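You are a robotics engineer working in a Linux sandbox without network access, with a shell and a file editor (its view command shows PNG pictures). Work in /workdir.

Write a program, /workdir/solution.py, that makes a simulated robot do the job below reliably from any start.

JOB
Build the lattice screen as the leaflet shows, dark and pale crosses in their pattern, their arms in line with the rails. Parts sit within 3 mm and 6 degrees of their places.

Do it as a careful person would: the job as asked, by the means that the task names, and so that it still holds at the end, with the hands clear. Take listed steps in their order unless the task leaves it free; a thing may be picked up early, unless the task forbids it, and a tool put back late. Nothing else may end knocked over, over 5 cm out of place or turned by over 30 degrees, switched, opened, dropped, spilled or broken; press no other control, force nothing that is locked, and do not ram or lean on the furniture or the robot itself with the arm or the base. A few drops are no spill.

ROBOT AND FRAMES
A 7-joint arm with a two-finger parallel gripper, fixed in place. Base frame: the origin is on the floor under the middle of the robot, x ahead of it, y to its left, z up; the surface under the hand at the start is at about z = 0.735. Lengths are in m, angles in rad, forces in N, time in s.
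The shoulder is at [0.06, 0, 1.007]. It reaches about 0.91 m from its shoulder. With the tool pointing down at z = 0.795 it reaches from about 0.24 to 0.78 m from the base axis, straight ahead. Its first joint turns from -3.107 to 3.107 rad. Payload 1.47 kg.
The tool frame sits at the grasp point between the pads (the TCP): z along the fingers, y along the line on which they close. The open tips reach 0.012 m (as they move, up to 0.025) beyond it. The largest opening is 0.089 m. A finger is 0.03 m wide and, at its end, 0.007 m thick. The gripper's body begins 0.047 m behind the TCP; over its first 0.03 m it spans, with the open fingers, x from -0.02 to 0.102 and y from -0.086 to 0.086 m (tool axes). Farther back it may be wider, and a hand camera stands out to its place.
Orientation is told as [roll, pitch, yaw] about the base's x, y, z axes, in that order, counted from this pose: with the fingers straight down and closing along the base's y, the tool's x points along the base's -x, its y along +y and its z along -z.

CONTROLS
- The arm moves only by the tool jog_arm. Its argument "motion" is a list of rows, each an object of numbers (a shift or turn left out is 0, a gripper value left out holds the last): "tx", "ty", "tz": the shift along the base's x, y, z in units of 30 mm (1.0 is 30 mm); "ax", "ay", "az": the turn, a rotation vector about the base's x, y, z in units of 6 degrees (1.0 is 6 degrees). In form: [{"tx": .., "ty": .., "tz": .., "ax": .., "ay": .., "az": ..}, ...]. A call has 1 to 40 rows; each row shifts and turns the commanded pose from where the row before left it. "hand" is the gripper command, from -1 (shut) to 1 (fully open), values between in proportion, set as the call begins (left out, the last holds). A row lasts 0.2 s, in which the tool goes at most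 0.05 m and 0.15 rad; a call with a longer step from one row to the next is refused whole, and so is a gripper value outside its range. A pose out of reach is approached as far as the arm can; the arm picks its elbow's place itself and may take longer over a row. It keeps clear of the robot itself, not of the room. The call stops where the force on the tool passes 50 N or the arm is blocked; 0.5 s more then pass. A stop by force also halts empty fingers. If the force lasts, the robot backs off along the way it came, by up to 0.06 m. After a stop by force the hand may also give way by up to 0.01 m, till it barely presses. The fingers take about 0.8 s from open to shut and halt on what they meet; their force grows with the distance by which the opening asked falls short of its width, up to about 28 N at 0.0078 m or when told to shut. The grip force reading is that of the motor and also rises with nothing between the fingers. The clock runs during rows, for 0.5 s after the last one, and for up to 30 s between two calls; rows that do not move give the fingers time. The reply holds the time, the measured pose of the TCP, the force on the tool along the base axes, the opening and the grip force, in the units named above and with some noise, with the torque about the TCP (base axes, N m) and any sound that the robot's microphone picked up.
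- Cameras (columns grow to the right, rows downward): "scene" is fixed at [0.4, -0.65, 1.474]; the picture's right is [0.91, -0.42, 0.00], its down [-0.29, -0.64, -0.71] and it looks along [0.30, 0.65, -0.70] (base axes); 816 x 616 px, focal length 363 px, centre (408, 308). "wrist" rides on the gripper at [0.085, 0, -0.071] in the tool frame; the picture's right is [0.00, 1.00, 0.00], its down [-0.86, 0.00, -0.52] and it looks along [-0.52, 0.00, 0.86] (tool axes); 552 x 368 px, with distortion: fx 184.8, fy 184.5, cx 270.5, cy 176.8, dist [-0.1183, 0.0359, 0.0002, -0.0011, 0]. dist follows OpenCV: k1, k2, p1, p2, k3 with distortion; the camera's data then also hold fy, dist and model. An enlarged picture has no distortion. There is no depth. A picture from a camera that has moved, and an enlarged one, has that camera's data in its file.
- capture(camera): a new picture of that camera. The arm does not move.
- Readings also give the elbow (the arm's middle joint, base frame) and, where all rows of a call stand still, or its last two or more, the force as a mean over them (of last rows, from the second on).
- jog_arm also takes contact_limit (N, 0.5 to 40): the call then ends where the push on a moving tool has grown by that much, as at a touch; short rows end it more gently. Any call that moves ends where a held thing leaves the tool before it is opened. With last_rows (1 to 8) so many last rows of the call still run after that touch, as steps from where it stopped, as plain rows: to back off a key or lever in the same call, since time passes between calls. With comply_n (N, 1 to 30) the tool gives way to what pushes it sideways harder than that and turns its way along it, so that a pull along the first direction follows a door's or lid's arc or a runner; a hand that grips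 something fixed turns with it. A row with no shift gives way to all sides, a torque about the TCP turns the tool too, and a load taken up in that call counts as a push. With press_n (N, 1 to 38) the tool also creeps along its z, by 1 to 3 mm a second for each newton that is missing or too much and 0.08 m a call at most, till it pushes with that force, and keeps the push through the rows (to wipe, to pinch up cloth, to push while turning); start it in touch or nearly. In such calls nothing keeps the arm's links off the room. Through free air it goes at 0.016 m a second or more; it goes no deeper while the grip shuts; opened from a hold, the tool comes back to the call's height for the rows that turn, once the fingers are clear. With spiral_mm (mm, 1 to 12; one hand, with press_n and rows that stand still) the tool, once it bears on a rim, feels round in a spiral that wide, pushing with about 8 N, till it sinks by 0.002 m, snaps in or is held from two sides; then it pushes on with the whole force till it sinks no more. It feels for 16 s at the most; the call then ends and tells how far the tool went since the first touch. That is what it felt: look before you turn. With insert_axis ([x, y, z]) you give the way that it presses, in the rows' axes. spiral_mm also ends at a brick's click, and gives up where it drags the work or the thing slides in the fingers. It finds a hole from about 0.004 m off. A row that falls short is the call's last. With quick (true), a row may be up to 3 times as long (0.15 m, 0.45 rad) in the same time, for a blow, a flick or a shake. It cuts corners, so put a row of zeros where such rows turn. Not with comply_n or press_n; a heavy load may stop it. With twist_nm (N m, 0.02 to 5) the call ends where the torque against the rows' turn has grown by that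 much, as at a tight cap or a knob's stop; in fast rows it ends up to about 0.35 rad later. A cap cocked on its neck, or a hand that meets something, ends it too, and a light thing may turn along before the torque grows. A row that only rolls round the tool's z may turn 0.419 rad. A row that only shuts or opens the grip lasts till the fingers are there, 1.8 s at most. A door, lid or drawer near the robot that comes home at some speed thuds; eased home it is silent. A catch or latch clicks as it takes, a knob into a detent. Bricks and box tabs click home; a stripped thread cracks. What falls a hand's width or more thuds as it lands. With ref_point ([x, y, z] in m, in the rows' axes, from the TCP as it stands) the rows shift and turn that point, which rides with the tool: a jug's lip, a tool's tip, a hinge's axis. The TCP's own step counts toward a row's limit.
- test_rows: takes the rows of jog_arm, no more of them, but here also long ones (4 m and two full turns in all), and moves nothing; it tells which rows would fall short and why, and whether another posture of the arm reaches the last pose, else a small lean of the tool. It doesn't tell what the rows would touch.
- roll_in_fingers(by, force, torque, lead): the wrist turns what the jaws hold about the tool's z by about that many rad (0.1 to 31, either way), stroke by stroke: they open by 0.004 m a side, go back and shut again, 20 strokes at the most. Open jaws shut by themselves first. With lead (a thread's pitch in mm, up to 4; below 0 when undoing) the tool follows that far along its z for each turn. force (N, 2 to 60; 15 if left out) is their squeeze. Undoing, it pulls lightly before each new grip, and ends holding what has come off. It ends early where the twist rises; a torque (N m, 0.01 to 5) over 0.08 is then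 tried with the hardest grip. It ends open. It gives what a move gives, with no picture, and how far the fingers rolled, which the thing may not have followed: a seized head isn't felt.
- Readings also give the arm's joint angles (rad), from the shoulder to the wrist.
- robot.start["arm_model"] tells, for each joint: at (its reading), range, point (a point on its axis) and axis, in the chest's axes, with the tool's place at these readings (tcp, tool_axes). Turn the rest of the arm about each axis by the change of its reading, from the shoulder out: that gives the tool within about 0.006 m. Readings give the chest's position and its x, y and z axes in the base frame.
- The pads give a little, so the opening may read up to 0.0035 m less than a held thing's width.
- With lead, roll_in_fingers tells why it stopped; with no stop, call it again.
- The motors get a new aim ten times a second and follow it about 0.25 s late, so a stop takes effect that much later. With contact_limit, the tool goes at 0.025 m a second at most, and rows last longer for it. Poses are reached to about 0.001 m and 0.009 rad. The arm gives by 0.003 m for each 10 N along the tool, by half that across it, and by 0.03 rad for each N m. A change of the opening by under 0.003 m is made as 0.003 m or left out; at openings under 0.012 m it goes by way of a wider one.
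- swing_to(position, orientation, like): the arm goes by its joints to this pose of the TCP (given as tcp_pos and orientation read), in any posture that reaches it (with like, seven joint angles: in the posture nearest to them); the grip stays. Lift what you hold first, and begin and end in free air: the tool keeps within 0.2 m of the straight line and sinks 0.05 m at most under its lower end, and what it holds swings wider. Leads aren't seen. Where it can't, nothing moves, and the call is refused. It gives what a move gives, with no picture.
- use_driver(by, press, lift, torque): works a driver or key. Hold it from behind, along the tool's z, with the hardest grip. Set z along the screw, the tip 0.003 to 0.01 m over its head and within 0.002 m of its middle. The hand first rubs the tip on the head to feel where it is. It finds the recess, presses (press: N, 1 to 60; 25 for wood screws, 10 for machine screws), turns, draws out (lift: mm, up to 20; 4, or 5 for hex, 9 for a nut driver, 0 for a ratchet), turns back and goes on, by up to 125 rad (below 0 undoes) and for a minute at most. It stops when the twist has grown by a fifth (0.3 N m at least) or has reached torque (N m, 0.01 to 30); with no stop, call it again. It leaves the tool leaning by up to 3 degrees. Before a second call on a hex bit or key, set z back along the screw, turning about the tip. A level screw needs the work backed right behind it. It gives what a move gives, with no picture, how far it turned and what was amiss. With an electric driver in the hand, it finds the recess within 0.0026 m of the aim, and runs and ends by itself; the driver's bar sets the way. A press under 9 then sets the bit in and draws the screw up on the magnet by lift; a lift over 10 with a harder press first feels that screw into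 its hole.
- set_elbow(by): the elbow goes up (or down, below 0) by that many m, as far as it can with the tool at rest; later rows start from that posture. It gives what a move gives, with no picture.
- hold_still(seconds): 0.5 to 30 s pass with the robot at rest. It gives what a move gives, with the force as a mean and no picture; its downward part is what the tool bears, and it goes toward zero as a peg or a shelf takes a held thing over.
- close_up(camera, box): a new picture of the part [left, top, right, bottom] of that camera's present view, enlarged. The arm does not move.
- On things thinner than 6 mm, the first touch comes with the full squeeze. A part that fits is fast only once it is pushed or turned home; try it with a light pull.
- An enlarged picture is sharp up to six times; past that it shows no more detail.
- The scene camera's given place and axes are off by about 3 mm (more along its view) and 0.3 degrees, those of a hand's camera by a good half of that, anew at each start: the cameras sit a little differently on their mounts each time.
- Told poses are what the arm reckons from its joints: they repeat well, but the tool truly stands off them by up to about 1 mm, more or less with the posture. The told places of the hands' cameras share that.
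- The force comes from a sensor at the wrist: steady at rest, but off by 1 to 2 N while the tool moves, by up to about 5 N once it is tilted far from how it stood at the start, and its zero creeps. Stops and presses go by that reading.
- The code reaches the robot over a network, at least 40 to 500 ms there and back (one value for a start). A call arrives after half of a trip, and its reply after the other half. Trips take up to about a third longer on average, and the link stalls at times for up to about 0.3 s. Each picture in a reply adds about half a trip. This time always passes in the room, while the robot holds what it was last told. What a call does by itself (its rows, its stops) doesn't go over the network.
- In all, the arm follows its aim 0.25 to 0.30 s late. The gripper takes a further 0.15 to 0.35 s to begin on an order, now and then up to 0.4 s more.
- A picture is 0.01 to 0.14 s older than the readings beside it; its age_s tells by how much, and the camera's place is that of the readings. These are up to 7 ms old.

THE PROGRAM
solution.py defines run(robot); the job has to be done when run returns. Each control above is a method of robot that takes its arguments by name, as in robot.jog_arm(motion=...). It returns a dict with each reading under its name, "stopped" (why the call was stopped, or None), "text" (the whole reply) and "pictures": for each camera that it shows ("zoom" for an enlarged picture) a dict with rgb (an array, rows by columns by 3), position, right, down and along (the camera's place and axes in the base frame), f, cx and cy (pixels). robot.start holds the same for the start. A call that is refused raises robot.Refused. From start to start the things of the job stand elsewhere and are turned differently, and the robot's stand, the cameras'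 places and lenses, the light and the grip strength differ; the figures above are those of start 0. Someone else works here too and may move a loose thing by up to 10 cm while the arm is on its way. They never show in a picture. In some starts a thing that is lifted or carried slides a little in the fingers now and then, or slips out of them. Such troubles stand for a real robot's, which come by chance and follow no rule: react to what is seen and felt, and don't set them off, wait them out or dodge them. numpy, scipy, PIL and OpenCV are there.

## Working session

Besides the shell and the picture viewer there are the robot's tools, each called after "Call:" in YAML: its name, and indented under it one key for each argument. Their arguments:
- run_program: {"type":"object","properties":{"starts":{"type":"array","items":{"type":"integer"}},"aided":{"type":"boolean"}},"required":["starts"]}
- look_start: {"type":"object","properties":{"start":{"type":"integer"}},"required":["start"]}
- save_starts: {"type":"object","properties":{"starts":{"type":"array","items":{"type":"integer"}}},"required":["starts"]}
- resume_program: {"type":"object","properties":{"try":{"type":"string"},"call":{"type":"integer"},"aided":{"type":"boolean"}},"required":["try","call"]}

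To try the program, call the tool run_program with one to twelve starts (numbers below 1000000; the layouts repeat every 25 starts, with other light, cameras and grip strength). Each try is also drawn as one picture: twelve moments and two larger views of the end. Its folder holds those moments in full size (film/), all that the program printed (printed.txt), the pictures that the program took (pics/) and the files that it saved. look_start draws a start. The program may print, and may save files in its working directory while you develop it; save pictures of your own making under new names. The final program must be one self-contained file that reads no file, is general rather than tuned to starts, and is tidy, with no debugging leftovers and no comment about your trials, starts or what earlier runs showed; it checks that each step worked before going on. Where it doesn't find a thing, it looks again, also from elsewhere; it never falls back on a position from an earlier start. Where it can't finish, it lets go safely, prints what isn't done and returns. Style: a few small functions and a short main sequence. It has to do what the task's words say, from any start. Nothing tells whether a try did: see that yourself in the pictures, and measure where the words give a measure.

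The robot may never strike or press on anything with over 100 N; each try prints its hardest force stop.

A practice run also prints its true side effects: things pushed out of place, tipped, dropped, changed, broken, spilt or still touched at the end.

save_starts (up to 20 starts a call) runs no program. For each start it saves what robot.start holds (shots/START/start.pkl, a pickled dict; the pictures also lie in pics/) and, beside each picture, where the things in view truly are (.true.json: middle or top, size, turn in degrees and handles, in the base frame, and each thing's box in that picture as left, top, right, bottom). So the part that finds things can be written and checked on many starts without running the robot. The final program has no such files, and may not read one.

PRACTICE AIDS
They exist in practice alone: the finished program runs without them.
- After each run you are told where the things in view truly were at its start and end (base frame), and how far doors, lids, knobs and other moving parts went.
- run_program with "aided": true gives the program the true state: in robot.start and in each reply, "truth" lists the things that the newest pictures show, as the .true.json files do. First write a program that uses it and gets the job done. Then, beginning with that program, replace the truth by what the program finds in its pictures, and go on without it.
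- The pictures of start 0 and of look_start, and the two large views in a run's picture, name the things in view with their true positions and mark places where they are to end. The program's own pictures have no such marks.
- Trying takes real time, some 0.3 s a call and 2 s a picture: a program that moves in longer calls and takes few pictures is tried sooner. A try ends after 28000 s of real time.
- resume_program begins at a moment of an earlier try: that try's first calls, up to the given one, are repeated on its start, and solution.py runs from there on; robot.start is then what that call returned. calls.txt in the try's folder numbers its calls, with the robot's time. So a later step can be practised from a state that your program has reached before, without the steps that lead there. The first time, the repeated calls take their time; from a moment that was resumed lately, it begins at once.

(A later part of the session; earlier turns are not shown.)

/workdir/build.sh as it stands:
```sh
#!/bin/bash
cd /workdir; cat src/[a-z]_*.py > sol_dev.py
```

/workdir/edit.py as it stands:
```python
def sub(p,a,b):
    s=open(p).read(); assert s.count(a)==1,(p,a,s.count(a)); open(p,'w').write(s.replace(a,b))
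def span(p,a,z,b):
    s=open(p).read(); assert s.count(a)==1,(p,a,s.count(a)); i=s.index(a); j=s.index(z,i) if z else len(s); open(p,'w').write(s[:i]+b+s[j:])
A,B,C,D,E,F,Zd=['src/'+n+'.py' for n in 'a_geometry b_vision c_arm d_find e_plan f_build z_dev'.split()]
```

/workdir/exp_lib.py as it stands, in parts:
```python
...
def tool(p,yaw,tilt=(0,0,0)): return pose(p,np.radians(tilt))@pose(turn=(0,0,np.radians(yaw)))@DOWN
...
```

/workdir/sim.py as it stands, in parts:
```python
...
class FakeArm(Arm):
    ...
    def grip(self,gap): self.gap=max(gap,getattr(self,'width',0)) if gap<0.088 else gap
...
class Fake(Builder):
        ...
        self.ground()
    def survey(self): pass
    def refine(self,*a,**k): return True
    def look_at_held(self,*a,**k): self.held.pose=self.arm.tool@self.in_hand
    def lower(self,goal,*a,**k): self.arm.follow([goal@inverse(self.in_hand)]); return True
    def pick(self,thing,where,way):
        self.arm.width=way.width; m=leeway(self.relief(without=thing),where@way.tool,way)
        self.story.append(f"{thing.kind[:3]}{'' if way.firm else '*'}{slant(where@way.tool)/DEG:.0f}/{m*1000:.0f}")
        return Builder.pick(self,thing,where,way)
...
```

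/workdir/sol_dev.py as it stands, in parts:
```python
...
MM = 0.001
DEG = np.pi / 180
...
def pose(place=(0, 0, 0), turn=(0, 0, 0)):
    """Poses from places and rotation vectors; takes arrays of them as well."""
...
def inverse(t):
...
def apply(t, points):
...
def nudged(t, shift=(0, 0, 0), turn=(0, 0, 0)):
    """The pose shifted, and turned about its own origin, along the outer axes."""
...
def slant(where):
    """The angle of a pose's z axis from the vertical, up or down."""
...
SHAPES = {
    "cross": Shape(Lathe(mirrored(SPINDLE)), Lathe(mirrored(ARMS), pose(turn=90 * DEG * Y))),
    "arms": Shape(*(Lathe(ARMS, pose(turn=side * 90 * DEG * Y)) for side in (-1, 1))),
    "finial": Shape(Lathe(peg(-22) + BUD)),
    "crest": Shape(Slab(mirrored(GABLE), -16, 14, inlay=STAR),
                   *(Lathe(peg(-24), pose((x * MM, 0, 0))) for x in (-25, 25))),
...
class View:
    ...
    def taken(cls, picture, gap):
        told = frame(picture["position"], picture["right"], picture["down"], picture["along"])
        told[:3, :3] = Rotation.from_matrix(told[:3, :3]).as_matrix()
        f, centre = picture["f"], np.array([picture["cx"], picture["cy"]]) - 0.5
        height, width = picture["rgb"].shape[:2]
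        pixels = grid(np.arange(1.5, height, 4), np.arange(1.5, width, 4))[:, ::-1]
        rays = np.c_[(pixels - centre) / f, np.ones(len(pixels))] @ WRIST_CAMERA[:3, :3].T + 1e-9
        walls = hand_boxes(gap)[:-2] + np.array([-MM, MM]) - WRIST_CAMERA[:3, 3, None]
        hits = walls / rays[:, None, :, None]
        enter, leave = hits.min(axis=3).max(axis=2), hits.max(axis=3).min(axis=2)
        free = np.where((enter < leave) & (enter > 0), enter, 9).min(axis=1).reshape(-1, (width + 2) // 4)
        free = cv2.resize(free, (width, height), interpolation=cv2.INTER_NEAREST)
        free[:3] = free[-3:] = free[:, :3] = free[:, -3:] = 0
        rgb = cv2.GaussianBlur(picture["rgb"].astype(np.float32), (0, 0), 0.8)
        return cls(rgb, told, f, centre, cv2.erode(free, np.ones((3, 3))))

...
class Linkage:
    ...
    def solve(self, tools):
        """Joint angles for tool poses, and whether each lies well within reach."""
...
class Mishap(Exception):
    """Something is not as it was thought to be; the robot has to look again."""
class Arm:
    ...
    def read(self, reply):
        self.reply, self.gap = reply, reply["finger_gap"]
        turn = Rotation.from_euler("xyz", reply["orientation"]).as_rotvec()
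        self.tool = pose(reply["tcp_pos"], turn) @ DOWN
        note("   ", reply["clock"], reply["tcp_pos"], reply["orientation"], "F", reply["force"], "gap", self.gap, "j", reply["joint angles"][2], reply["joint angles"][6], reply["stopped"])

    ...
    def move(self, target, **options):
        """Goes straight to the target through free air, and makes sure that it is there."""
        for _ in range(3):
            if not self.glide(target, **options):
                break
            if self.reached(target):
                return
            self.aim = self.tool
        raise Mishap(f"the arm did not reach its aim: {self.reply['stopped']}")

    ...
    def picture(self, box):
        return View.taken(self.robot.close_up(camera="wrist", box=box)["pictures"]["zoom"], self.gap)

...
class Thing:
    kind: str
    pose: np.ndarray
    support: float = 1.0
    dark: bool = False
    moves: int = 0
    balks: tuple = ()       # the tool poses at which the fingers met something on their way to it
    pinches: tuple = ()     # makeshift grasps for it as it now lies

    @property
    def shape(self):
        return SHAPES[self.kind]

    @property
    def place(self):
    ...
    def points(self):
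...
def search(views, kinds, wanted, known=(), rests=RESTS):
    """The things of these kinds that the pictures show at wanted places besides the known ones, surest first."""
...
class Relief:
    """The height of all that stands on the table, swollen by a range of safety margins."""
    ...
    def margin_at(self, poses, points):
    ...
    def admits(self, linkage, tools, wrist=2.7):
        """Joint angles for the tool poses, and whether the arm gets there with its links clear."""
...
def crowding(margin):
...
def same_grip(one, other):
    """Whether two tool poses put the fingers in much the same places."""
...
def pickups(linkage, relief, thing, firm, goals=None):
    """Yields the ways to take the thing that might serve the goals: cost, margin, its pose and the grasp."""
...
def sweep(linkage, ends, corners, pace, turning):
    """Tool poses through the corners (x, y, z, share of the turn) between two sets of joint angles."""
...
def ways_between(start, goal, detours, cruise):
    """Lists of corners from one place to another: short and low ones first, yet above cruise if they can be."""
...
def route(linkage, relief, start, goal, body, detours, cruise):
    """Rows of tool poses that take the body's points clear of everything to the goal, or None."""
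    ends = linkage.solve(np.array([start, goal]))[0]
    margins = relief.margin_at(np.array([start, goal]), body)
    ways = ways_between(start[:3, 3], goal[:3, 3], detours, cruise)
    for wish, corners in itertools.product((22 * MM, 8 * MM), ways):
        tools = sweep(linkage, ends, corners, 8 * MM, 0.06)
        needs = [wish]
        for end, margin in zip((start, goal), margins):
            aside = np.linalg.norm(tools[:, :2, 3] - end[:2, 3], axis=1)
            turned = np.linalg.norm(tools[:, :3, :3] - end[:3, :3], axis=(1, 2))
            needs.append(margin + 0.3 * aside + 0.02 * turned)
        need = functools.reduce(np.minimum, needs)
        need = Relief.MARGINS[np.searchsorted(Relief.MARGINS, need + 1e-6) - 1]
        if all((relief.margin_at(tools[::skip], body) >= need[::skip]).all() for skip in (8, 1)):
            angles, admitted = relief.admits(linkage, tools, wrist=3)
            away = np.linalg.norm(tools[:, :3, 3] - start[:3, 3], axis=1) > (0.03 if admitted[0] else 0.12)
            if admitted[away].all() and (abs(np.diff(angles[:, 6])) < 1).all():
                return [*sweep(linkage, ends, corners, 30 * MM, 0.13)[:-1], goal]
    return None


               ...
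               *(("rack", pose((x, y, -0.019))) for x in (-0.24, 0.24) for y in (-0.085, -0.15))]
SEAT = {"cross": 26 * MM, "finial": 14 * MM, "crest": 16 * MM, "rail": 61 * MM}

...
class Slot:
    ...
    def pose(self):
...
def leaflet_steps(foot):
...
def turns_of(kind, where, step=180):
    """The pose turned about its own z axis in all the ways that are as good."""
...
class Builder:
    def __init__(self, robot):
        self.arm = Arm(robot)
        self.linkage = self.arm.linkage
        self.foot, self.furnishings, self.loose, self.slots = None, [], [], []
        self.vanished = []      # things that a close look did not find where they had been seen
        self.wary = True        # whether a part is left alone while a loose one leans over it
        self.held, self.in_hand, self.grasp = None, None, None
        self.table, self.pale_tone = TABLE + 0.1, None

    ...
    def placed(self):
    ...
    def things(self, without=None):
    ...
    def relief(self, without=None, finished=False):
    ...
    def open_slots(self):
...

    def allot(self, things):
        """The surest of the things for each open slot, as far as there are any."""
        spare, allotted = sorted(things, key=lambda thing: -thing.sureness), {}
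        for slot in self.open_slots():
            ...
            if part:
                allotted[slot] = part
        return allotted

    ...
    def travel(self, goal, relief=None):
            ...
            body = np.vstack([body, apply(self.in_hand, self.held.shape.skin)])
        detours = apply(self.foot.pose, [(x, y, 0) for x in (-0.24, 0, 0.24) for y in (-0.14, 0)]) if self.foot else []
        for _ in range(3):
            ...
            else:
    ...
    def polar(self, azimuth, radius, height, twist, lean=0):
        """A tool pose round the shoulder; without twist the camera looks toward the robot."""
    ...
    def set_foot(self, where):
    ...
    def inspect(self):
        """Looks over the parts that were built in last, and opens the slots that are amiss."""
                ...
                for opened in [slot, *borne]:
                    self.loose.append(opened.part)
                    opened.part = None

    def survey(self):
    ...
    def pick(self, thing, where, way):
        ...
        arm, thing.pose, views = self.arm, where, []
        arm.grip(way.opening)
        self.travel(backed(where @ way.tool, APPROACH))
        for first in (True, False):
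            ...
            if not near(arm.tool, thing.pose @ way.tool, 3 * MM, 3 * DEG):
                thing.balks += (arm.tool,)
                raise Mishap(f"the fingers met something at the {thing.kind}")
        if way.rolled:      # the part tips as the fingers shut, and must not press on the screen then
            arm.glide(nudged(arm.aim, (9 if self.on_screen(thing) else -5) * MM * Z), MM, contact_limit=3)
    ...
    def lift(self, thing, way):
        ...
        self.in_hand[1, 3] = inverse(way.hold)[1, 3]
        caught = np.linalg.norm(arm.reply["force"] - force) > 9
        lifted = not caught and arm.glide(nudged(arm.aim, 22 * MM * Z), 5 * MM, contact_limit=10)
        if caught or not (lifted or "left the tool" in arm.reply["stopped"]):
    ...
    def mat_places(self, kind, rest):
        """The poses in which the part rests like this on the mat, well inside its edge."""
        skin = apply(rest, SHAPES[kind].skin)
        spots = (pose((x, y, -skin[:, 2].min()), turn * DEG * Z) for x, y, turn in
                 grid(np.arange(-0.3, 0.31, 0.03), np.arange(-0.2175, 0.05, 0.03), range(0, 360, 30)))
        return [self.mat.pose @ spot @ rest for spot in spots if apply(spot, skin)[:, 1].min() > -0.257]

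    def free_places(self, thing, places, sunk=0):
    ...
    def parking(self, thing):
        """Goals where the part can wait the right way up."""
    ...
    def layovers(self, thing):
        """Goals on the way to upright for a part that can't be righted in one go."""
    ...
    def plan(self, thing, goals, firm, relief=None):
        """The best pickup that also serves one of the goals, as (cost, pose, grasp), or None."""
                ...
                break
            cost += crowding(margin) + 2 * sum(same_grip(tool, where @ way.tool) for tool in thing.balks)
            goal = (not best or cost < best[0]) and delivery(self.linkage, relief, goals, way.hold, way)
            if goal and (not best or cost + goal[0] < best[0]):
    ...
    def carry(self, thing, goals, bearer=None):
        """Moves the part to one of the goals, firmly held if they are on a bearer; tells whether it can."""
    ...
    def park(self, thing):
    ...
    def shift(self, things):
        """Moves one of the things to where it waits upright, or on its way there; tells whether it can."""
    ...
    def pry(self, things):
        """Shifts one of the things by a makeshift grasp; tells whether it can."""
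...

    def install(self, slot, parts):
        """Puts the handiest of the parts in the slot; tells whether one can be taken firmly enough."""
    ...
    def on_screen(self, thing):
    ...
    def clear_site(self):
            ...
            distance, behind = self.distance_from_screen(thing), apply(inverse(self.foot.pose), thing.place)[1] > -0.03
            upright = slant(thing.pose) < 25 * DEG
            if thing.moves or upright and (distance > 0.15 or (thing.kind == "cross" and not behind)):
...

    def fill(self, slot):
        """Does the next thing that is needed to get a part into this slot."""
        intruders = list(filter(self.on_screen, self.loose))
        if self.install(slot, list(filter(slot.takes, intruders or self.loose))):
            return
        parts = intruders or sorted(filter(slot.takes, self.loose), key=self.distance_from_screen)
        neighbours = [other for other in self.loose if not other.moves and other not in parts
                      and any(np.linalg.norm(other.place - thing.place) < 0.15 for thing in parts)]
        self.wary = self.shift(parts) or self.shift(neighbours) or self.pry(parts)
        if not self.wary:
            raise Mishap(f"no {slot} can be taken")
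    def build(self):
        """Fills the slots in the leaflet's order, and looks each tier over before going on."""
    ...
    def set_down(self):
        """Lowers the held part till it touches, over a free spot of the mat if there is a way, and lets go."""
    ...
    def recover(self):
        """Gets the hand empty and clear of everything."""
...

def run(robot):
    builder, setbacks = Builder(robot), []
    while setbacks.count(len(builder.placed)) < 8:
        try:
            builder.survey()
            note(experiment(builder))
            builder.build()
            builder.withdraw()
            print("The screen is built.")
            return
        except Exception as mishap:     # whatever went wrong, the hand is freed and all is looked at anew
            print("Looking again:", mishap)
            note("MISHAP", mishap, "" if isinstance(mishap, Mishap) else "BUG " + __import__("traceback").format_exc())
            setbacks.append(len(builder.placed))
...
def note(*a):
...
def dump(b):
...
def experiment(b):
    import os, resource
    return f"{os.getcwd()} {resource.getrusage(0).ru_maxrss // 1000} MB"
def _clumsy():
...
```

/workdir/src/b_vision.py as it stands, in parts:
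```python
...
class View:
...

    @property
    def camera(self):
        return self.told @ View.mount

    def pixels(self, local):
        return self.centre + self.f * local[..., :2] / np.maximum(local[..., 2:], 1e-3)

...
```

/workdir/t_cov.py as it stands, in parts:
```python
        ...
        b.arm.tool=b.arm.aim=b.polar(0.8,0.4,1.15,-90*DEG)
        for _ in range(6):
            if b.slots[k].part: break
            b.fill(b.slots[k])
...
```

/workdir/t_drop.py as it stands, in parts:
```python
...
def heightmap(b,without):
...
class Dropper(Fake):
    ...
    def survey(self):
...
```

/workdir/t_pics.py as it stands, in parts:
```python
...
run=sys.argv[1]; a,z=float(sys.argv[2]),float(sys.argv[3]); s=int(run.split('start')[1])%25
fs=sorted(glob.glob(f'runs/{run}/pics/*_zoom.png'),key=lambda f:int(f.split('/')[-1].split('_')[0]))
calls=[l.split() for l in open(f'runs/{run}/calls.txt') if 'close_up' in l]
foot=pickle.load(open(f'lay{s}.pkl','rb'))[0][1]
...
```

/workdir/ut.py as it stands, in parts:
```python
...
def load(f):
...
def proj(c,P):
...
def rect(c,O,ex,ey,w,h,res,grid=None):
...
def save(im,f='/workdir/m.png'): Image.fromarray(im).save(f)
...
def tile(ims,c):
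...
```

View /workdir/m.png

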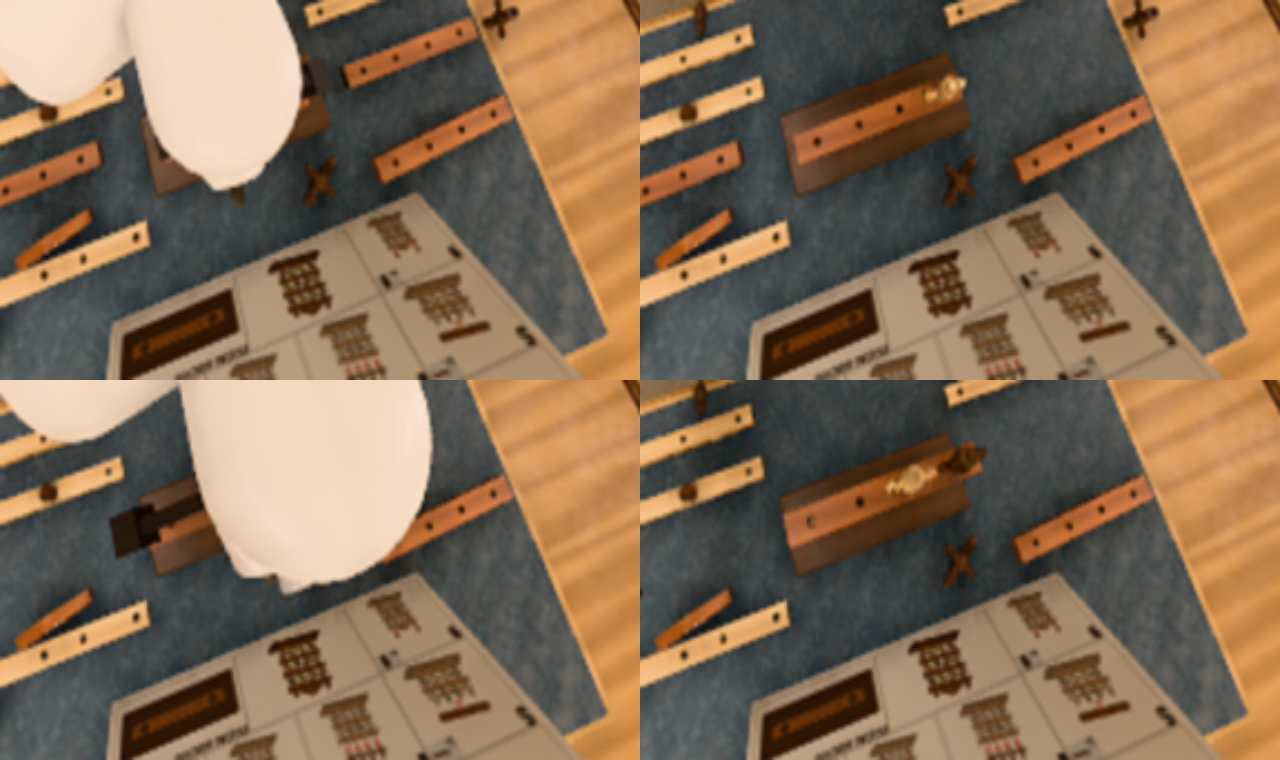

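```bash
cd /workdir; cat > t_roll.py <<'E'
import glob,pickle,numpy as np,ut,cv2
from sol_dev import *
run='023_start13'
fs=sorted(glob.glob(f'runs/{run}/pics/*_zoom.png'),key=lambda f:int(f.split('/')[-1].split('_')[0]))
calls=[l.split() for l in open(f'runs/{run}/calls.txt') if 'close_up' in l]
foot=pickle.load(open('lay13.pkl','rb'))[0][1]; O=apply(foot,(-0.08,0.095,-0.015)); ims=[]; last=0
for f,c in zip(fs,calls):
    t=float(c[1])
    if 230<t<1100 and t>last+25:
        d=ut.load(f); p=ut.proj(d,O)
        if (O-d['position'])@d['along']>0 and 15<p[0]<537 and 10<p[1]<300:
            im=ut.rect(d,O,foot[:3,0],foot[:3,1],0.2,0.12,0.2/310); cv2.putText(im,c[1],(3,15),0,0.55,(255,255,0),2); ims.append(im); last=t
ut.save(ut.tile(ims[:20],4),'m2.png')
E
python t_roll.py
```

```text
(no output)
```

```bash
cd /workdir; python - <<'E'
import cv2,glob,numpy as np
fs=sorted(glob.glob('runs/023_start13/film/*.png'))[9:12]
ims=[cv2.imread(f) for f in fs]; h,w=ims[0].shape[:2]
ims=[cv2.resize(i[int(h*.5):int(h*.85),int(w*.35):int(w*.8)],(500,300)) for i in ims]+[cv2.resize(cv2.imread('runs/023_start13/pics/939_zoom.png'),(500,300))]
cv2.imwrite('m.png',np.vstack([np.hstack(ims[:2]),np.hstack(ims[2:])]))
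E
```

```text
(no output)
```

View /workdir/m.png

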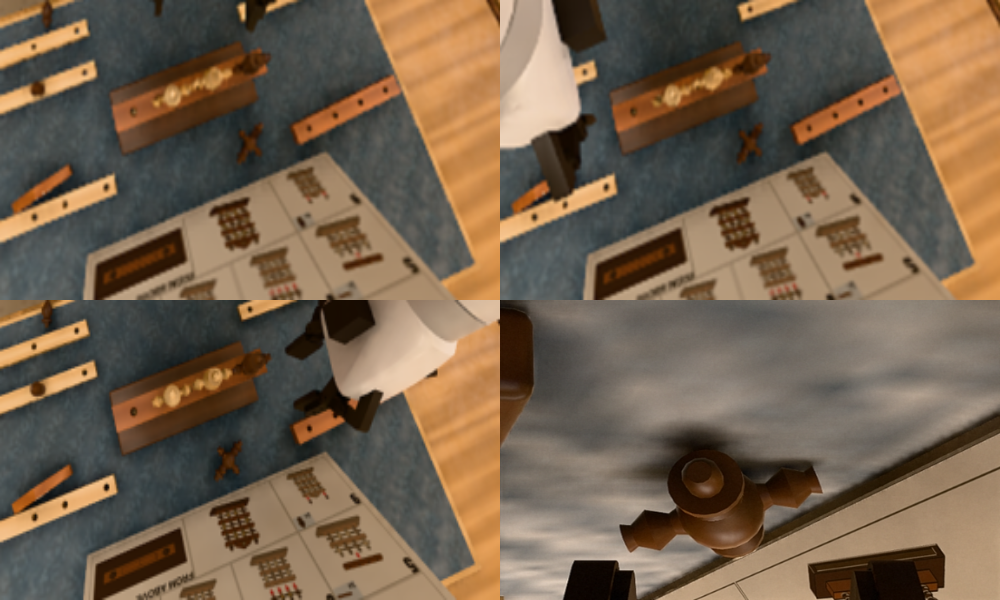

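```bash
cd /workdir; python - <<'E'
import pickle,numpy as np
L=pickle.load(open('lay13.pkl','rb'))
s=open('sol_dev.py').read().replace('reply["joint angles"][2], reply["joint angles"][6]','reply["joint angles"]')
keep=[(k,T.round(5).tolist(),bool(d)) for k,T,d in L if k in('foot','crest') or (k=='rail' and T[1,3]>0.76)]
s+=f'''
def run(robot):
    b = Builder(robot); L = {keep}
    b.set_foot(np.array(L[0][1])); b.slots = leaflet_steps(b.foot)
    for sl in b.slots[:13]: sl.part = Thing(sl.kind, sl.pose)
    b.loose = [Thing(k, np.array(T), 1, d) for k, T, d in L[1:]]
    for _ in range(2):
        note("plain", b.linkage.solve(b.arm.tool[None]))
        b.recover()
        note("plain", b.linkage.solve(b.arm.tool[None]))
        try: b.inspect(); break
        except Mishap as m: note("MISHAP", m)
'''
open('solution.py','w').write(s)
E
```

```text
(no output)
```

Call:
resume_program:
  try: "023_start13"
  call: 879

```text
start 13: the program ran to its end; ended at 1539 s after 10 calls; force stops 0; side effects: none; picture: runs/024_start13/film.png
truly, at the start (base frame, m): dark turned cross middle [0.146, 0.688, 0.762], turned -32.0 degrees; pale turned cross middle [0.301, 0.436, 0.778], turned 92.0 degrees; pale turned cross middle [0.267, 0.319, 0.778], turned 111.0 degrees; dark turned cross middle [0.085, 0.544, 0.778], turned -110.0 degrees; lattice rail middle [0.178, 0.701, 0.753], turned -45.0 degrees; pale turned cross middle [0.52, 0.151, 0.778], turned -77.0 degrees; dark turned cross middle [-0.003, 0.781, 0.745], turned -127.0 degrees; dark turned cross middle [0.183, 0.415, 0.778], turned -17.0 degrees; pale turned cross middle [0.257, 0.402, 0.778], turned 140.0 degrees; lattice rail middle [0.249, 0.774, 0.753], turned -42.0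 degrees; dark turned cross middle [0.266, 0.502, 0.778], turned 134.0 degrees; pale turned cross middle [0.699, 0.34, 0.778], turned -147.0 degrees; pale turned cross middle [0.386, 0.378, 0.778], turned 147.0 degrees; dark turned cross middle [0.085, 0.798, 0.769], turned -156.0 degrees; lattice rail middle [0.552, 0.296, 0.753], turned -44.0 degrees; arched crest middle [0.581, 0.362, 0.768], turned -34.0 degrees
truly, at the end (base frame, m): dark turned cross middle [0.407, 0.62, 0.754], turned 74.0 degrees; pale turned cross middle [0.383, 0.496, 0.804], turned 135.0 degrees; dark turned cross middle [0.348, 0.532, 0.874], turned -45.0 degrees; lattice rail middle [0.366, 0.514, 0.839], turned -45.0 degrees; pale turned cross middle [0.348, 0.532, 0.944], turned -45.0 degrees; dark turned cross middle [0.312, 0.568, 0.944], turned 135.0 degrees; dark turned cross middle [0.419, 0.461, 0.804], turned -45.0 degrees; pale turned cross middle [0.312, 0.567, 0.874], turned 135.0 degrees; lattice rail middle [0.249, 0.774, 0.753], turned -42.0 degrees; dark turned cross middle [0.312, 0.567, 0.804], turned 135.0 degrees; pale turned cross middle [0.383, 0.497, 0.944], turned -45.0 degrees; pale turned cross middle [0.348, 0.532, 0.804], turned 135.0 degrees; dark turned cross middle [0.384, 0.497, 0.874], turned 135.0 degrees; lattice rail middle [0.365, 0.514, 0.909], turned -45.0 degrees; arched crest middle [0.581, 0.362, 0.768], turned -34.0 degrees; turned finial middle [0.476, 0.285, 0.77], turned 173.0 degrees
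```

```bash
cd /workdir; cp sol_final.py solution.py; sed 's/ \+/ /g' runs/024_start13/log.txt | cut -c1-330; grep -v "^[0-9]* \+[0-9.]* \[" runs/022_start1001/log.txt | grep -B4 -A4 "OFF COURSE" | cut -c1-160;  grep -B3 -A3 "OFF COURSE" runs/022_start1001/log.txt | cut -c1-260
```

```text
2 1515.0 [0.304, 0.6624, 0.8172] [0.094, -0.745, -0.459] F [0.2, -0.6, 0.2] gap 0.026 j [1.433, 1.288, 0.051, 0.571, -0.782, 1.501, -1.121] None
2 plain (([[ 1.48147236, 1.28611202, -0.11740084, 0.58130759, -0.62455231, 1.46619853, -1.15095224]]), ([ True]))
2 1516.9 [0.2825, 0.6674, 0.838] [0.091, -0.747, -0.447] F [0.3, -0.6, 0.2] gap 0.026 j [1.491, 1.407, -0.024, 0.304, -0.703, 1.621, -1.211] None
2 1518.2 [0.2817, 0.6675, 0.8582] [0.091, -0.754, -0.44] F [0.5, -0.5, 0.4] gap 0.026 j [1.496, 1.283, -0.031, 0.475, -0.705, 1.581, -1.189] None
2 plain (([[ 1.51621963, 1.27883709, -0.1164302 , 0.48719854, -0.62649736, 1.56476776, -1.19968541]]), ([ True]))
6 1522.5 [0.2814, 0.6649, 0.8735] [0.073, -0.756, -0.426] F [0.0, -0.4, 0.2] gap 0.026 j [1.503, 1.302, -0.056, 0.401, -0.681, 1.63, -1.236] None
6 OFF COURSE
7 1525.5 [0.2793, 0.6635, 0.8787] [0.133, -0.719, -0.532] F [0.3, -0.5, 0.7] gap 0.026 j [1.499, 1.299, -0.068, 0.38, -0.641, 1.646, -1.173] None
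7 OFF COURSE
10 1528.8 [0.2758, 0.6612, 0.8838] [0.204, -0.655, -0.682] F [0.3, -0.5, 0.2] gap 0.026 j [1.491, 1.288, -0.061, 0.365, -0.599, 1.663, -1.065] None
10 OFF COURSE
10 MISHAP the arm is held up on its way
10 plain (([[ 1.50026591, 1.24731167, -0.10367244, 0.45 , -0.5609268 , 1.62998443, -1.05387857]]), ([False]))
10 1529.9 [0.2691, 0.6615, 0.8915] [0.206, -0.653, -0.683] F [0.4, -0.3, 0.4] gap 0.026 j [1.504, 1.286, -0.086, 0.347, -0.576, 1.679, -1.072] None
10 1531.0 [0.2803, 0.6554, 0.8953] [0.206, -0.653, -0.683] F [0.2, -0.4, 0.3] gap 0.0264 j [1.501, 1.129, -0.106, 0.623, -0.564, 1.567, -1.028] None
10 plain (([[ 1.49831695, 1.12749787, -0.09897936, 0.62459125, -0.56981739, 1.56814141, -1.02657466]]), ([ True]))
11 1534.3 [0.2696, 0.6569, 0.912] [0.363, -0.384, -1.192] F [0.1, -0.5, 0.2] gap 0.026 j [1.51, 1.178, -0.311, 0.452, -0.223, 1.637, -0.651] None
11 OFF COURSE
12 1536.5 [0.267, 0.6556, 0.9151] [0.37, -0.342, -1.276] F [0.4, -0.5, 0.4] gap 0.026 j [1.492, 1.213, -0.305, 0.368, -0.202, 1.684, -0.578] None
12 OFF COURSE
13 1538.8 [0.2667, 0.6549, 0.9142] [0.366, -0.337, -1.285] F [0.1, -0.5, 0.6] gap 0.026 j [1.489, 1.215, -0.298, 0.365, -0.201, 1.689, -0.567] None
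13 OFF COURSE
13 MISHAP the arm is held up on its way
413 refine finial 0.88 [-0.4 -0.6  0. ] [-0.  -0.2  0.4] fit246
413 MISFIT finial 0.5 0.2 [0.419  0.5312 1.0018]
414  finial [0.779 0.413 0.766] 24 True
414 PICK finial False [0.7788 0.4125 0.766 ] firm True rolled False cost 1.17 0.02 0.034 slant 30
415 OFF COURSE
415 OFF COURSE
416 refine finial 0.69 [-0.8  0.1 -0.2] [-0.2  0.2 -0. ] fit247
416 refine finial 0.81 [ 0.1 -0.3  0.4] [-0.1  0.1 -0. ] fit248
416 held finial ((0.75), ([ 0.1,  0.2, -0.1]), ([-2.3, -0.1, -1.3])) ((0.75), ([ 0.4,  0.3, -0.4]), ([-2.5, -0.2, -1.4])) 
416 fit249
414 PICK finial False [0.7788 0.4125 0.766 ] firm True rolled False cost 1.17 0.02 0.034 slant 30
414     1801.4 [0.4176, 0.533, 1.0692] [0.012, 0.016, 2.358] F [-2.7, 0.8, 0.1] gap 0.0336 j -0.014 1.763 None
415     1802.5 [0.4178, 0.5322, 1.0684] [0.018, 0.018, 2.367] F [-2.6, 1.0, 0.6] gap 0.0336 j -0.012 1.754 None
415 OFF COURSE
415     1803.6 [0.4184, 0.5296, 1.0693] [0.02, 0.017, 2.379] F [-2.5, 0.8, 0.0] gap 0.0336 j -0.01 1.738 None
415 OFF COURSE
415     1807.7 [0.5104, 0.4667, 1.0993] [-0.22, 0.196, -3.111] F [-2.4, 0.7, 1.3] gap 0.0336 j 0.082 0.754 None
415     1811.5 [0.7472, 0.3909, 0.837] [-0.003, 0.522, -2.526] F [-2.5, 0.7, 0.4] gap 0.0336 j 0.131 -0.098 None
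415     1812.3 [0.7473, 0.3908, 0.8375] [-0.003, 0.522, -2.526] F [-2.7, 0.6, 0.6] gap 0.0336 j 0.131 -0.098 None
```

```bash
cd /workdir; cat > /tmp/e.py <<'E'
from edit import *
span(E,"    ways = ways_between(start[:3, 3], goal[:3, 3], detours, cruise)","    for wish, corners in",'''    ways = ways_between(start[:3, 3], goal[:3, 3], detours, cruise)
    best, fewest = None, 16     # from the edge of the arm's reach, the first few steps may have to be strained
''')
span(E,"            away = np.linalg.norm(tools[:, :3, 3] - start",None,'''            strained = np.flatnonzero(~admitted).max(initial=0)
            if strained < fewest and (abs(np.diff(angles[:, 6])) < 1).all():
                best, fewest = corners, strained
            if fewest < 2:
                break
    return None if best is None else [*sweep(linkage, ends, best, 30 * MM, 0.13)[:-1], goal]
''')
sub(F,'''        for _ in range(3):
            rows = route(''','''        for _ in range(6):
            rows = route(''')
sub(F,'''on the mat, well inside its edge."""''','''on the mat, well inside its edge and not behind the screen."""''')
sub(F,'''np.arange(-0.2175, 0.05, 0.03), range(0, 360, 30)))
''','''np.arange(-0.2175, 0.05, 0.03), range(0, 360, 30))
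                 if abs(x) > 0.2 or y < -0.07)
''')
sub(F,'''    def install(self, slot, parts):''','''    def fetch(self, thing):
        """Shifts the part till it waits upright, as far as that can be done; tells whether it was moved."""
        moved = False
        while not (moved and thing.upright) and (self.shift([thing]) or self.pry([thing])):
            moved = True
        return moved

    def dig_out(self, thing):
        """Takes the screen down as far as it shuts the part in, and fetches that; tells whether this helps."""
        goals = self.parking(thing) + self.layovers(thing)
        for kept in reversed(range(0, len(self.placed), 5)):
            others = [other for other in self.things(without=thing) if other not in self.placed[kept:]]
            if self.plan(thing, goals, False, Relief(others, self.table)):
                for slot in reversed([slot for slot in self.slots if slot.part][kept:]):
                    if not self.park(self.vacate(slot)):
                        return False
                return self.fetch(thing)
        return False

    def install(self, slot, parts):''')
sub(F,'''    def allot(self, things):''','''    def vacate(self, slot):
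        """Counts the slot's part as a loose one again, and gives it."""
        self.loose.append(slot.part)
        slot.part = None
        return self.loose[-1]

    def allot(self, things):''')
sub(F,'''                    self.loose.append(opened.part)
                    opened.part = None
''','''                    self.vacate(opened)
''')
span(F,'''            upright = slant(thing.pose) < 25 * DEG''',"    def fill(",'''            if thing.moves or thing.upright and (distance > 0.15 or (thing.kind == "cross" and not behind)):
                continue
            ways = itertools.islice(pickups(self.linkage, later, thing, firm=thing.upright), 8)
            roomy = any(margin >= 8 * MM or not thing.upright for _, margin, _, _ in ways)
            if not roomy or (behind and distance < 0.13) or (not thing.upright and distance < 0.2):
                (self.park if thing.upright else self.fetch)(thing)

''')
sub(F,'''        self.wary = self.shift(parts) or self.shift(neighbours) or self.pry(parts)
''','''        self.wary = (self.shift(parts) or self.shift(neighbours) or self.pry(parts)
                     or (not (self.wary or intruders) and any(map(self.dig_out, parts))))
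''')
sub(F,"# whether a part is left alone while a loose one leans over it","# whether to leave a part alone that another leans over or the screen shuts in")
sub(D,'''    @property
    def sureness(self):''','''    @property
    def upright(self):
        return slant(self.pose) < 25 * DEG

    @property
    def sureness(self):''')
E
PYTHONPATH=. python /tmp/e.py; ./build.sh; cat t_see.py | head -20; cat > t_res.py <<'E'
from t_see import *
for seed in eval(sys.argv[1]):
    b=load(seed); slot=b.open_slots()[0]; t0=time.time(); msg=[]
    for _ in range(40):
        if slot.part or len(msg)>2: break
        try: b.fill(b.open_slots()[0])
        except Mishap as m:
            msg.append(str(m))
            for t in b.loose: t.moves=min(t.moves,1)
    print(seed,'OK' if slot.part else 'FAIL',msg,f'{time.time()-t0:.0f}s',*b.story,flush=True)
E
export OMP_NUM_THREADS=1; (python t_res.py "[8,11,33,42]" > a.txt 2>&1 &) ; timeout 570 python sim.py "[13,12,14]"; cat a.txt
```

```text
import sim
from sim import *
def load(seed):
    L,n,_=pickle.load(open(f'drops/{seed}.pkl','rb'))
    keep=sim.layout; sim.layout=lambda s:L[:1]; b=Fake(seed%12); sim.layout=keep
    for slot in b.slots[:n]: slot.part=Thing(slot.kind,slot.pose,1,slot.dark)
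    b.loose=[Thing(k,T,1,d) for k,T,d in L[1:]]; b.arm.tool=b.arm.aim=b.polar(1.6,0.45,1.08,90*DEG); b.ground()
    return b
if __name__=='__main__':
    ims=[]
    for seed in eval(sys.argv[1]):
        b=load(seed); slot=b.open_slots()[0]; im=top(b,px=800,span=1.0)
        for t in filter(slot.takes,b.loose):
            rel=b.relief(without=t); P=list(itertools.islice(pickups(b.linkage,rel,t,False),200))
            print(seed,t.kind,apply(inverse(b.foot.pose),t.place).round(3),'r %.3f'%np.linalg.norm((t.place-b.linkage.shoulder)[:2]),'slant',round(slant(t.pose)/DEG),'pinned',b.pinned(t),'pickups',len(P),'park',len(b.parking(t)),'lay',len(b.layovers(t)))
            q=(apply(inverse(b.foot.pose),t.place)[:2]-(0,0.05))*(1,-1)*800+(400,240); cv2.circle(im,tuple(q.astype(int)),36,(255,0,0),1)
        cv2.putText(im,str(seed),(5,20),0,0.7,(0,0,0)); ims.append(im[130:])
    while len(ims)%2: ims.append(ims[0]*0)
    cv2.imwrite('m.png',np.vstack([np.hstack(ims[i:i+2]) for i in range(0,len(ims),2)])[...,::-1])
13 128s open 0  | fin0/8>P0/14 cro*12/2>P21/2 cro*45/2>P45/22 rai1/8>S0/8 rai6/4>S0/8 cro*15/22>P15/22 cro15/8>S15/14 cro*45/4>P45/22 rai*16/8>P0/8 rai0/8>S0/8 cre0/4>S0/8 fin0/14>S0/8 fin*3/8>P0/8 fin*45/8>P45/4 fin0/14>S0/8
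12 104s open 0  | fin0/14>P0/14 cro*45/2>P45/22 cro*46/4>P45/14 rai2/8>S0/8 cro2/14>S0/14 rai7/4>S0/8 cro*46/4>P45/14 cro30/22>S30/14 rai*1/14>P0/14 rai0/8>S0/8 cre0/14>S0/4 fin0/14>S0/8 fin0/8>S0/8
14 160s open 0  | fin1/14>P0/14 cre*0/8>P0/14 cro1/14>S0/14 cro1/14>S0/14 rai2/8>S0/8 cro1/14>S0/14 rai2/8>S0/8 cro30/2>S30/14 cro*30/22>P30/22 cro*9/2>P0/8 cro*45/4>P45/22 rai*2/8>P0/8 rai0/8>S0/8 cre0/14>S0/4 fin0/14>S0/8 fin2/22>S0/8
8 OK ['no finial can be taken'] 161s fin0/8>P0/14 cre0/8>P0/8 rai0/8>P0/8 cro0/14>P0/14 cro0/14>P0/22 cro0/14>P0/22 cro0/22>P0/22 rai0/8>P0/8 cro0/14>P0/22 cro0/14>P0/14 cro0/14>P0/22 cro0/22>P0/14 fin*12/8>P15/4 fin*45/8>P45/4 cro0/8>S0/22 cro0/22>S0/14 cro0/22>S0/14 cro0/22>S0/14 rai0/8>S0/8 cro0/22>S0/22 cro0/22>S0/14 cro0/14>S0/14 cro0/22>S0/14 rai0/8>S0/8 cre0/8>S0/8 fin0/14>S0/8 fin0/14>S0/8
11 OK [] 84s fin*55/2>P53/8 fin*60/14>P30/8 fin0/14>S0/8
33 FAIL ['there is no free way', 'no dark cross can be taken', 'no dark cross can be taken'] 66s cro*15/2
42 FAIL ['there is no free way', 'no rail can be taken', 'no rail can be taken'] 20s rai0/4
```

```bash
cd /workdir; python t_see.py "[33,42]"
```

```text
33 cross [-0.013  0.036 -0.002] r 0.619 slant 85 pinned False pickups 0 park 304 lay 648
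42 rail [-0.147  0.066  0.006] r 0.711 slant 0 pinned False pickups 200 park 82 lay 744
```

View /workdir/m.png

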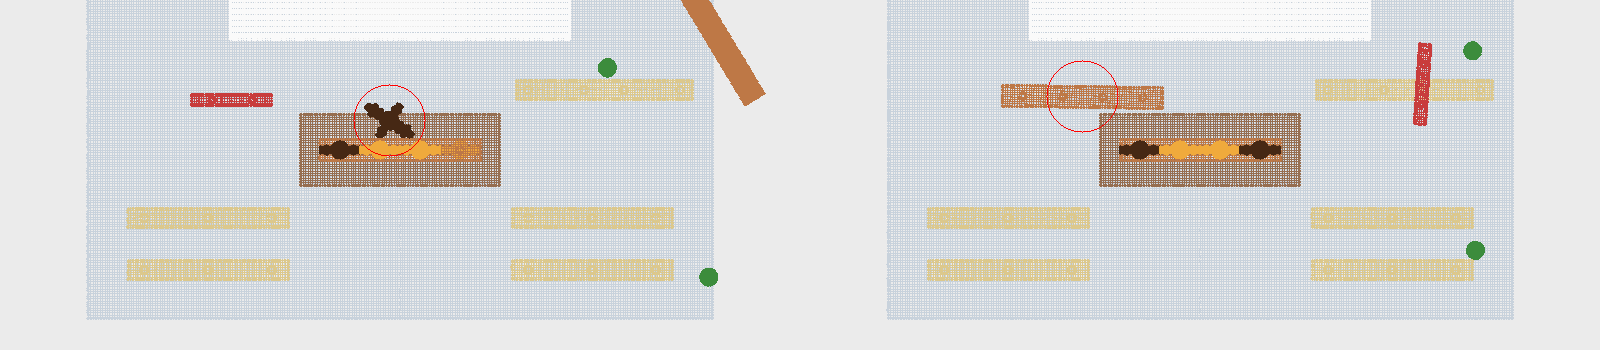

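```bash
cd /workdir; cat > /tmp/e.py <<'E'
from edit import *
sub(F,"detours = apply(self.foot.pose, [(x, y, 0) for x in (-0.24, 0, 0.24) for y in (-0.14, 0)]) if self.foot else []","detours = apply(self.foot.pose, DETOURS) if self.foot else []")
sub(F,'''SEAT = {''','''DETOURS = [*((x, y, 0) for x in (-0.24, 0, 0.24) for y in (-0.14, 0)), (-0.33, -0.03, 0), (0.33, -0.03, 0)]
SEAT = {''')
E
PYTHONPATH=. python /tmp/e.py; ./build.sh; cat moved.py | head -30; cat > t_move.py <<'E'
"""Whole builds with perfect vision, in which somebody moves the part that the arm goes for."""
from t_drop import *
class Mover(Dropper):
    def pick(self,thing,where,way):
        rng=self.rng
        if len(self.placed)>=9 and self.drops<5 and rng.random()<0.6 and not self.on_screen(thing):
            H=heightmap(self,thing); low=thing.points[:,2].min()
            for _ in range(60):
                a=rng.uniform(0,6.28); T=nudged(thing.pose,rng.uniform(0.04,0.1)*np.array([np.cos(a),np.sin(a),0]),rng.normal()*0.3*Z)
                P=apply(T,thing.shape.points); c=((P[:,:2]+0.5)/MM).astype(int); h=cv2.dilate(H,np.ones((9,9)))[c[:,0],c[:,1]]
                if abs(h-low).max()<0.005 and np.ptp(H[c[:,0],c[:,1]])<0.002 and np.linalg.norm((T[:3,3]-self.linkage.shoulder)[:2])<0.84:
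                    thing.pose=nudged(T,(h.max()-low)*Z); thing.moves=0; self.drops+=1; q=apply(inverse(self.foot.pose),T[:3,3])
                    self.story.append(f'!MOVED {thing.kind}({q[0]:.3f},{q[1]:.3f})'); raise Mishap('drop')
        return Fake.pick(self,thing,where,way)
if __name__=='__main__':
  for seed in eval(sys.argv[1]):
    t=time.time(); b=Mover(seed%18); b.rng=np.random.default_rng(seed); b.p=0; b.drops=0; msgs=[]
    while b.open_slots() and len(msgs)<4:
        try: b.survey(); b.build()
        except Exception as m:
            if str(m)!='drop':
                msgs.append(str(m) if isinstance(m,Mishap) else traceback.format_exc())
                pickle.dump(([(t.kind,t.pose,t.dark) for t in [b.foot]+b.loose+[b.held]*bool(b.held)],len(b.placed),seed),open(f'drops/{seed}.pkl','wb'))
                if b.held: msgs.append('HELD'); b.recover()
    print(seed,'OK' if not b.open_slots() else 'FAIL',f'{time.time()-t:.0f}s moves',b.drops,'placed',len(b.placed),msgs,*([x for x in b.story if '!' in x] if msgs else []),flush=True)
E
export OMP_NUM_THREADS=1; python t_res.py "[42]"; (python t_move.py "range(108,117)" > a.txt 2>&1 &) ; python t_move.py "range(117,126)" > b.txt 2>&1; sleep 60; cat a.txt b.txt
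```

```text
import sys,glob,re,json,numpy as np
for d in sorted(sum((glob.glob(f'runs/{r}_start*') for r in sys.argv[1:]),[])):
    s=int(d.split('start')[1]); 
    try: tr=json.load(open(f'shots/{s%25}/pics/000_scene.true.json')); L=open(d+'/log.txt').read().split('\n')
    except Exception: continue
    tr=tr if isinstance(tr,list) else tr['things']; C=np.array([t['centre'] for t in tr]); out=[]
    for l in L:
        if ' PICK ' in l: break
        if ' found ' in l and 'finial' not in l:
            p=np.array([float(x) for x in re.search(r'\[(.*?)\]',l).group(1).split()]); e=np.linalg.norm(C-p,axis=1).min()
            if e>0.005: out.append((l.split()[3],p.round(3).tolist(),round(e,3),l.split()[-3]))
    nw=[l for l in L if 'not where it was' in l]
    if out or nw: print(d,out,nw)
42 FAIL ['there is no free way', 'no rail can be taken', 'no rail can be taken'] 29s rai0/4
Still running in the background as job /tmp/bash_jobs.1000/9886c9d4aacd (pid 3538).
```

```bash
cd /workdir; cat a.txt b.txt; cat > t_42.py <<'E'
from t_see import *
import sol_dev as S
b=load(42); R=S.route
def spy(linkage,relief,start,goal,body,detours,cruise):
    r=R(linkage,relief,start,goal,body,detours,cruise)
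    if r is None:
        I=inverse(b.foot.pose); print('held',bool(b.held),(I@start).round(3),(I@goal).round(3)); ends,ok=linkage.solve(np.array([start,goal])); print(ends.round(2),ok,relief.margin_at(np.array([start,goal]),body),relief.admits(linkage,np.array([start,goal]))[1])
        for d in [(0,0,.03),(0,0,.1),(0,0,.2),(-.05,0,0),(-.1,0,0),(-.15,-.05,0)]:
            T=nudged(start,b.foot.pose[:3,:3]@d)[None]; print(d,relief.margin_at(T,body),relief.admits(linkage,T)[1],linkage.solve(T)[1])
    return r
S.route=spy
try: b.fill(b.open_slots()[0])
except Mishap as m: print(m)
E
OMP_NUM_THREADS=1 python t_42.py
```

```text
108 OK 113s moves 1 placed 18 []
109 OK 107s moves 0 placed 18 []
110 OK 118s moves 4 placed 18 []
111 OK 102s moves 0 placed 18 []
112 OK 101s moves 0 placed 18 []
113 OK 137s moves 5 placed 18 []
114 OK 124s moves 5 placed 18 []
115 OK 109s moves 0 placed 18 []
116 OK 193s moves 3 placed 18 []
117 OK 136s moves 1 placed 18 []
118 OK 89s moves 0 placed 18 []
119 OK 124s moves 0 placed 18 []
120 OK 116s moves 3 placed 18 []
121 OK 137s moves 0 placed 18 []
122 OK 185s moves 0 placed 18 []
123 OK 160s moves 4 placed 18 []
124 OK 100s moves 2 placed 18 []
held True [[-1.     0.015 -0.    -0.147]
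 [ 0.015  1.    -0.002  0.066]
 [-0.    -0.002 -1.     0.048]
 [ 0.     0.     0.     1.   ]] [[-1.     0.    -0.    -0.   ]
 [ 0.     1.     0.     0.   ]
 [-0.    -0.    -1.     0.256]
 [ 0.     0.     0.     1.   ]]
[[ 0.99  1.1   0.    0.77  0.    1.27 -1.35]
 [ 0.78  0.59  0.    1.07  0.    1.49 -1.57]] [ True  True] [0.004 0.022] [ True  True]
(0, 0, 0.03) [0.008] [ True] [ True]
(0, 0, 0.1) [0.022] [False] [False]
(0, 0, 0.2) [0.022] [False] [False]
(-0.05, 0, 0) [0.022] [False] [False]
(-0.1, 0, 0) [0.022] [False] [False]
(-0.15, -0.05, 0) [0.022] [ True] [ True]
there is no free way
```

```bash
cd /workdir; cat > /tmp/e.py <<'E'
from edit import *
sub(D,"# the tool poses at which the fingers met something on their way to it","# the tool poses of earlier attempts at it")
sub(F,'''        caught = np.linalg.norm(arm.reply["force"] - force) > 9
''','''        thing.balks += (arm.tool,)
        caught = np.linalg.norm(arm.reply["force"] - force) > 9
''')
sub(F,'''            thing.balks += (arm.tool,)
            arm.grip(way.opening)
''','''            arm.grip(way.opening)
''')
sub(F,'''            cost += crowding(margin) + 2 * sum(same_grip(tool, where @ way.tool) for tool in thing.balks)
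''','''            tried = sum(same_grip(tool, where @ way.tool) for tool in thing.balks)
            if tried > 1 and self.wary:
                continue
            cost += crowding(margin) + 2 * tried
''')
sub(F,"# whether to leave a part alone that another leans over or the screen shuts in","# false once nothing but the last resorts is left to get at a part")
E
PYTHONPATH=. python /tmp/e.py; sed -i 's/\bbalks\b/attempts/g; s/attempts: tuple = ()       #/attempts: tuple = ()    #/' src/*.py; ./build.sh; python - <<'E'
from edit import *
sub('t_res.py',"            msg.append(str(m))\n","            msg.append(str(m)); b.recover(); b.arm.gap=0.089; b.arm.tool=b.arm.aim=b.polar(1.6,0.45,1.08,90*DEG)\n")
sub('t_res.py',"len(msg)>2","len(msg)>6")
sub('sim.py',"    def survey(self): pass\n","    def survey(self): pass\n    def set_down(self): t=self.held; self.held=None; t.pose=self.was; self.loose.append(t)\n")
sub('sim.py',"        self.arm.width=way.width;","        self.was=where; self.arm.width=way.width;")
E
export OMP_NUM_THREADS=1; (timeout 560 python t_res.py "[33]" > a.txt 2>&1 &) ; timeout 560 python t_res.py "[42]"; sleep 100; cat a.txt; tail -1 b.txt
```

```text
42 OK ['there is no free way'] 55s rai0/4>P0/4 rai0/8>S0/8
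125 OK 133s moves 1 placed 18 []
```

```bash
cd /workdir; sleep 200; cat a.txt; sed -n '/def plan/,/def deliver/p' src/f_build.py; python final.py; awk 'length>120' sol_final.py
```

```text
    def plan(self, thing, goals, firm, relief=None):
        """The best pickup that also serves one of the goals, as (cost, pose, grasp), or None."""
        relief, best, serving = relief or self.relief(without=thing), None, 0
        if not goals or thing.moves > 4 or self.pinned(thing):
            return None
        for cost, margin, where, way in itertools.islice(pickups(self.linkage, relief, thing, firm, goals), 120):
            if best and cost > best[0] - serving / 2:
                break
            tried = sum(same_grip(tool, where @ way.tool) for tool in thing.attempts)
            if tried > 1 and self.wary:
                continue
            cost += crowding(margin) + 2 * tried
            goal = (not best or cost < best[0]) and delivery(self.linkage, relief, goals, way.hold, way)
            if goal and (not best or cost + goal[0] < best[0]):
                best, serving = (cost + goal[0], where, way), goal[0]
        return best

    def deliver(self, goals):
```

```bash
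cd /workdir; pkill -f t_res.py; cat > /tmp/e.py <<'E'
from edit import *
sub(F,'''        if self.install(slot, list(filter(slot.takes, intruders or self.loose))):
            return
''','')
sub(F,'''        self.wary = (self.shift(parts) or self.shift(neighbours) or self.pry(parts)
''','''        self.wary = (self.install(slot, list(filter(slot.takes, parts)))
                     or self.shift(parts) or self.shift(neighbours) or self.pry(parts)
''')
sub(Zd,'''    import os, resource
''','''    import os, resource, re
    m = re.search(r"start(2\\d\\d\\d)$", os.getcwd())
    if m and not hasattr(b, "hidden"):
        b.hidden, kind = True, ("finial", "crest")[int(m[1]) % 2]
        goals = [(0, w) for x in (0, 0.02, -0.02) for w in turns_of(kind, b.foot.pose @ pose((x, 0.07, -0.025 - SHAPES[kind].low[2])))]
        note("HIDDEN", any(b.carry(t, goals) for t in list(b.loose) if t.kind == kind and t.upright))
''')
E
PYTHONPATH=. python /tmp/e.py; ./build.sh; cp sol_dev.py solution.py; rm -rf src_v10; cp -r src src_v10
```

```text
(no output)
```

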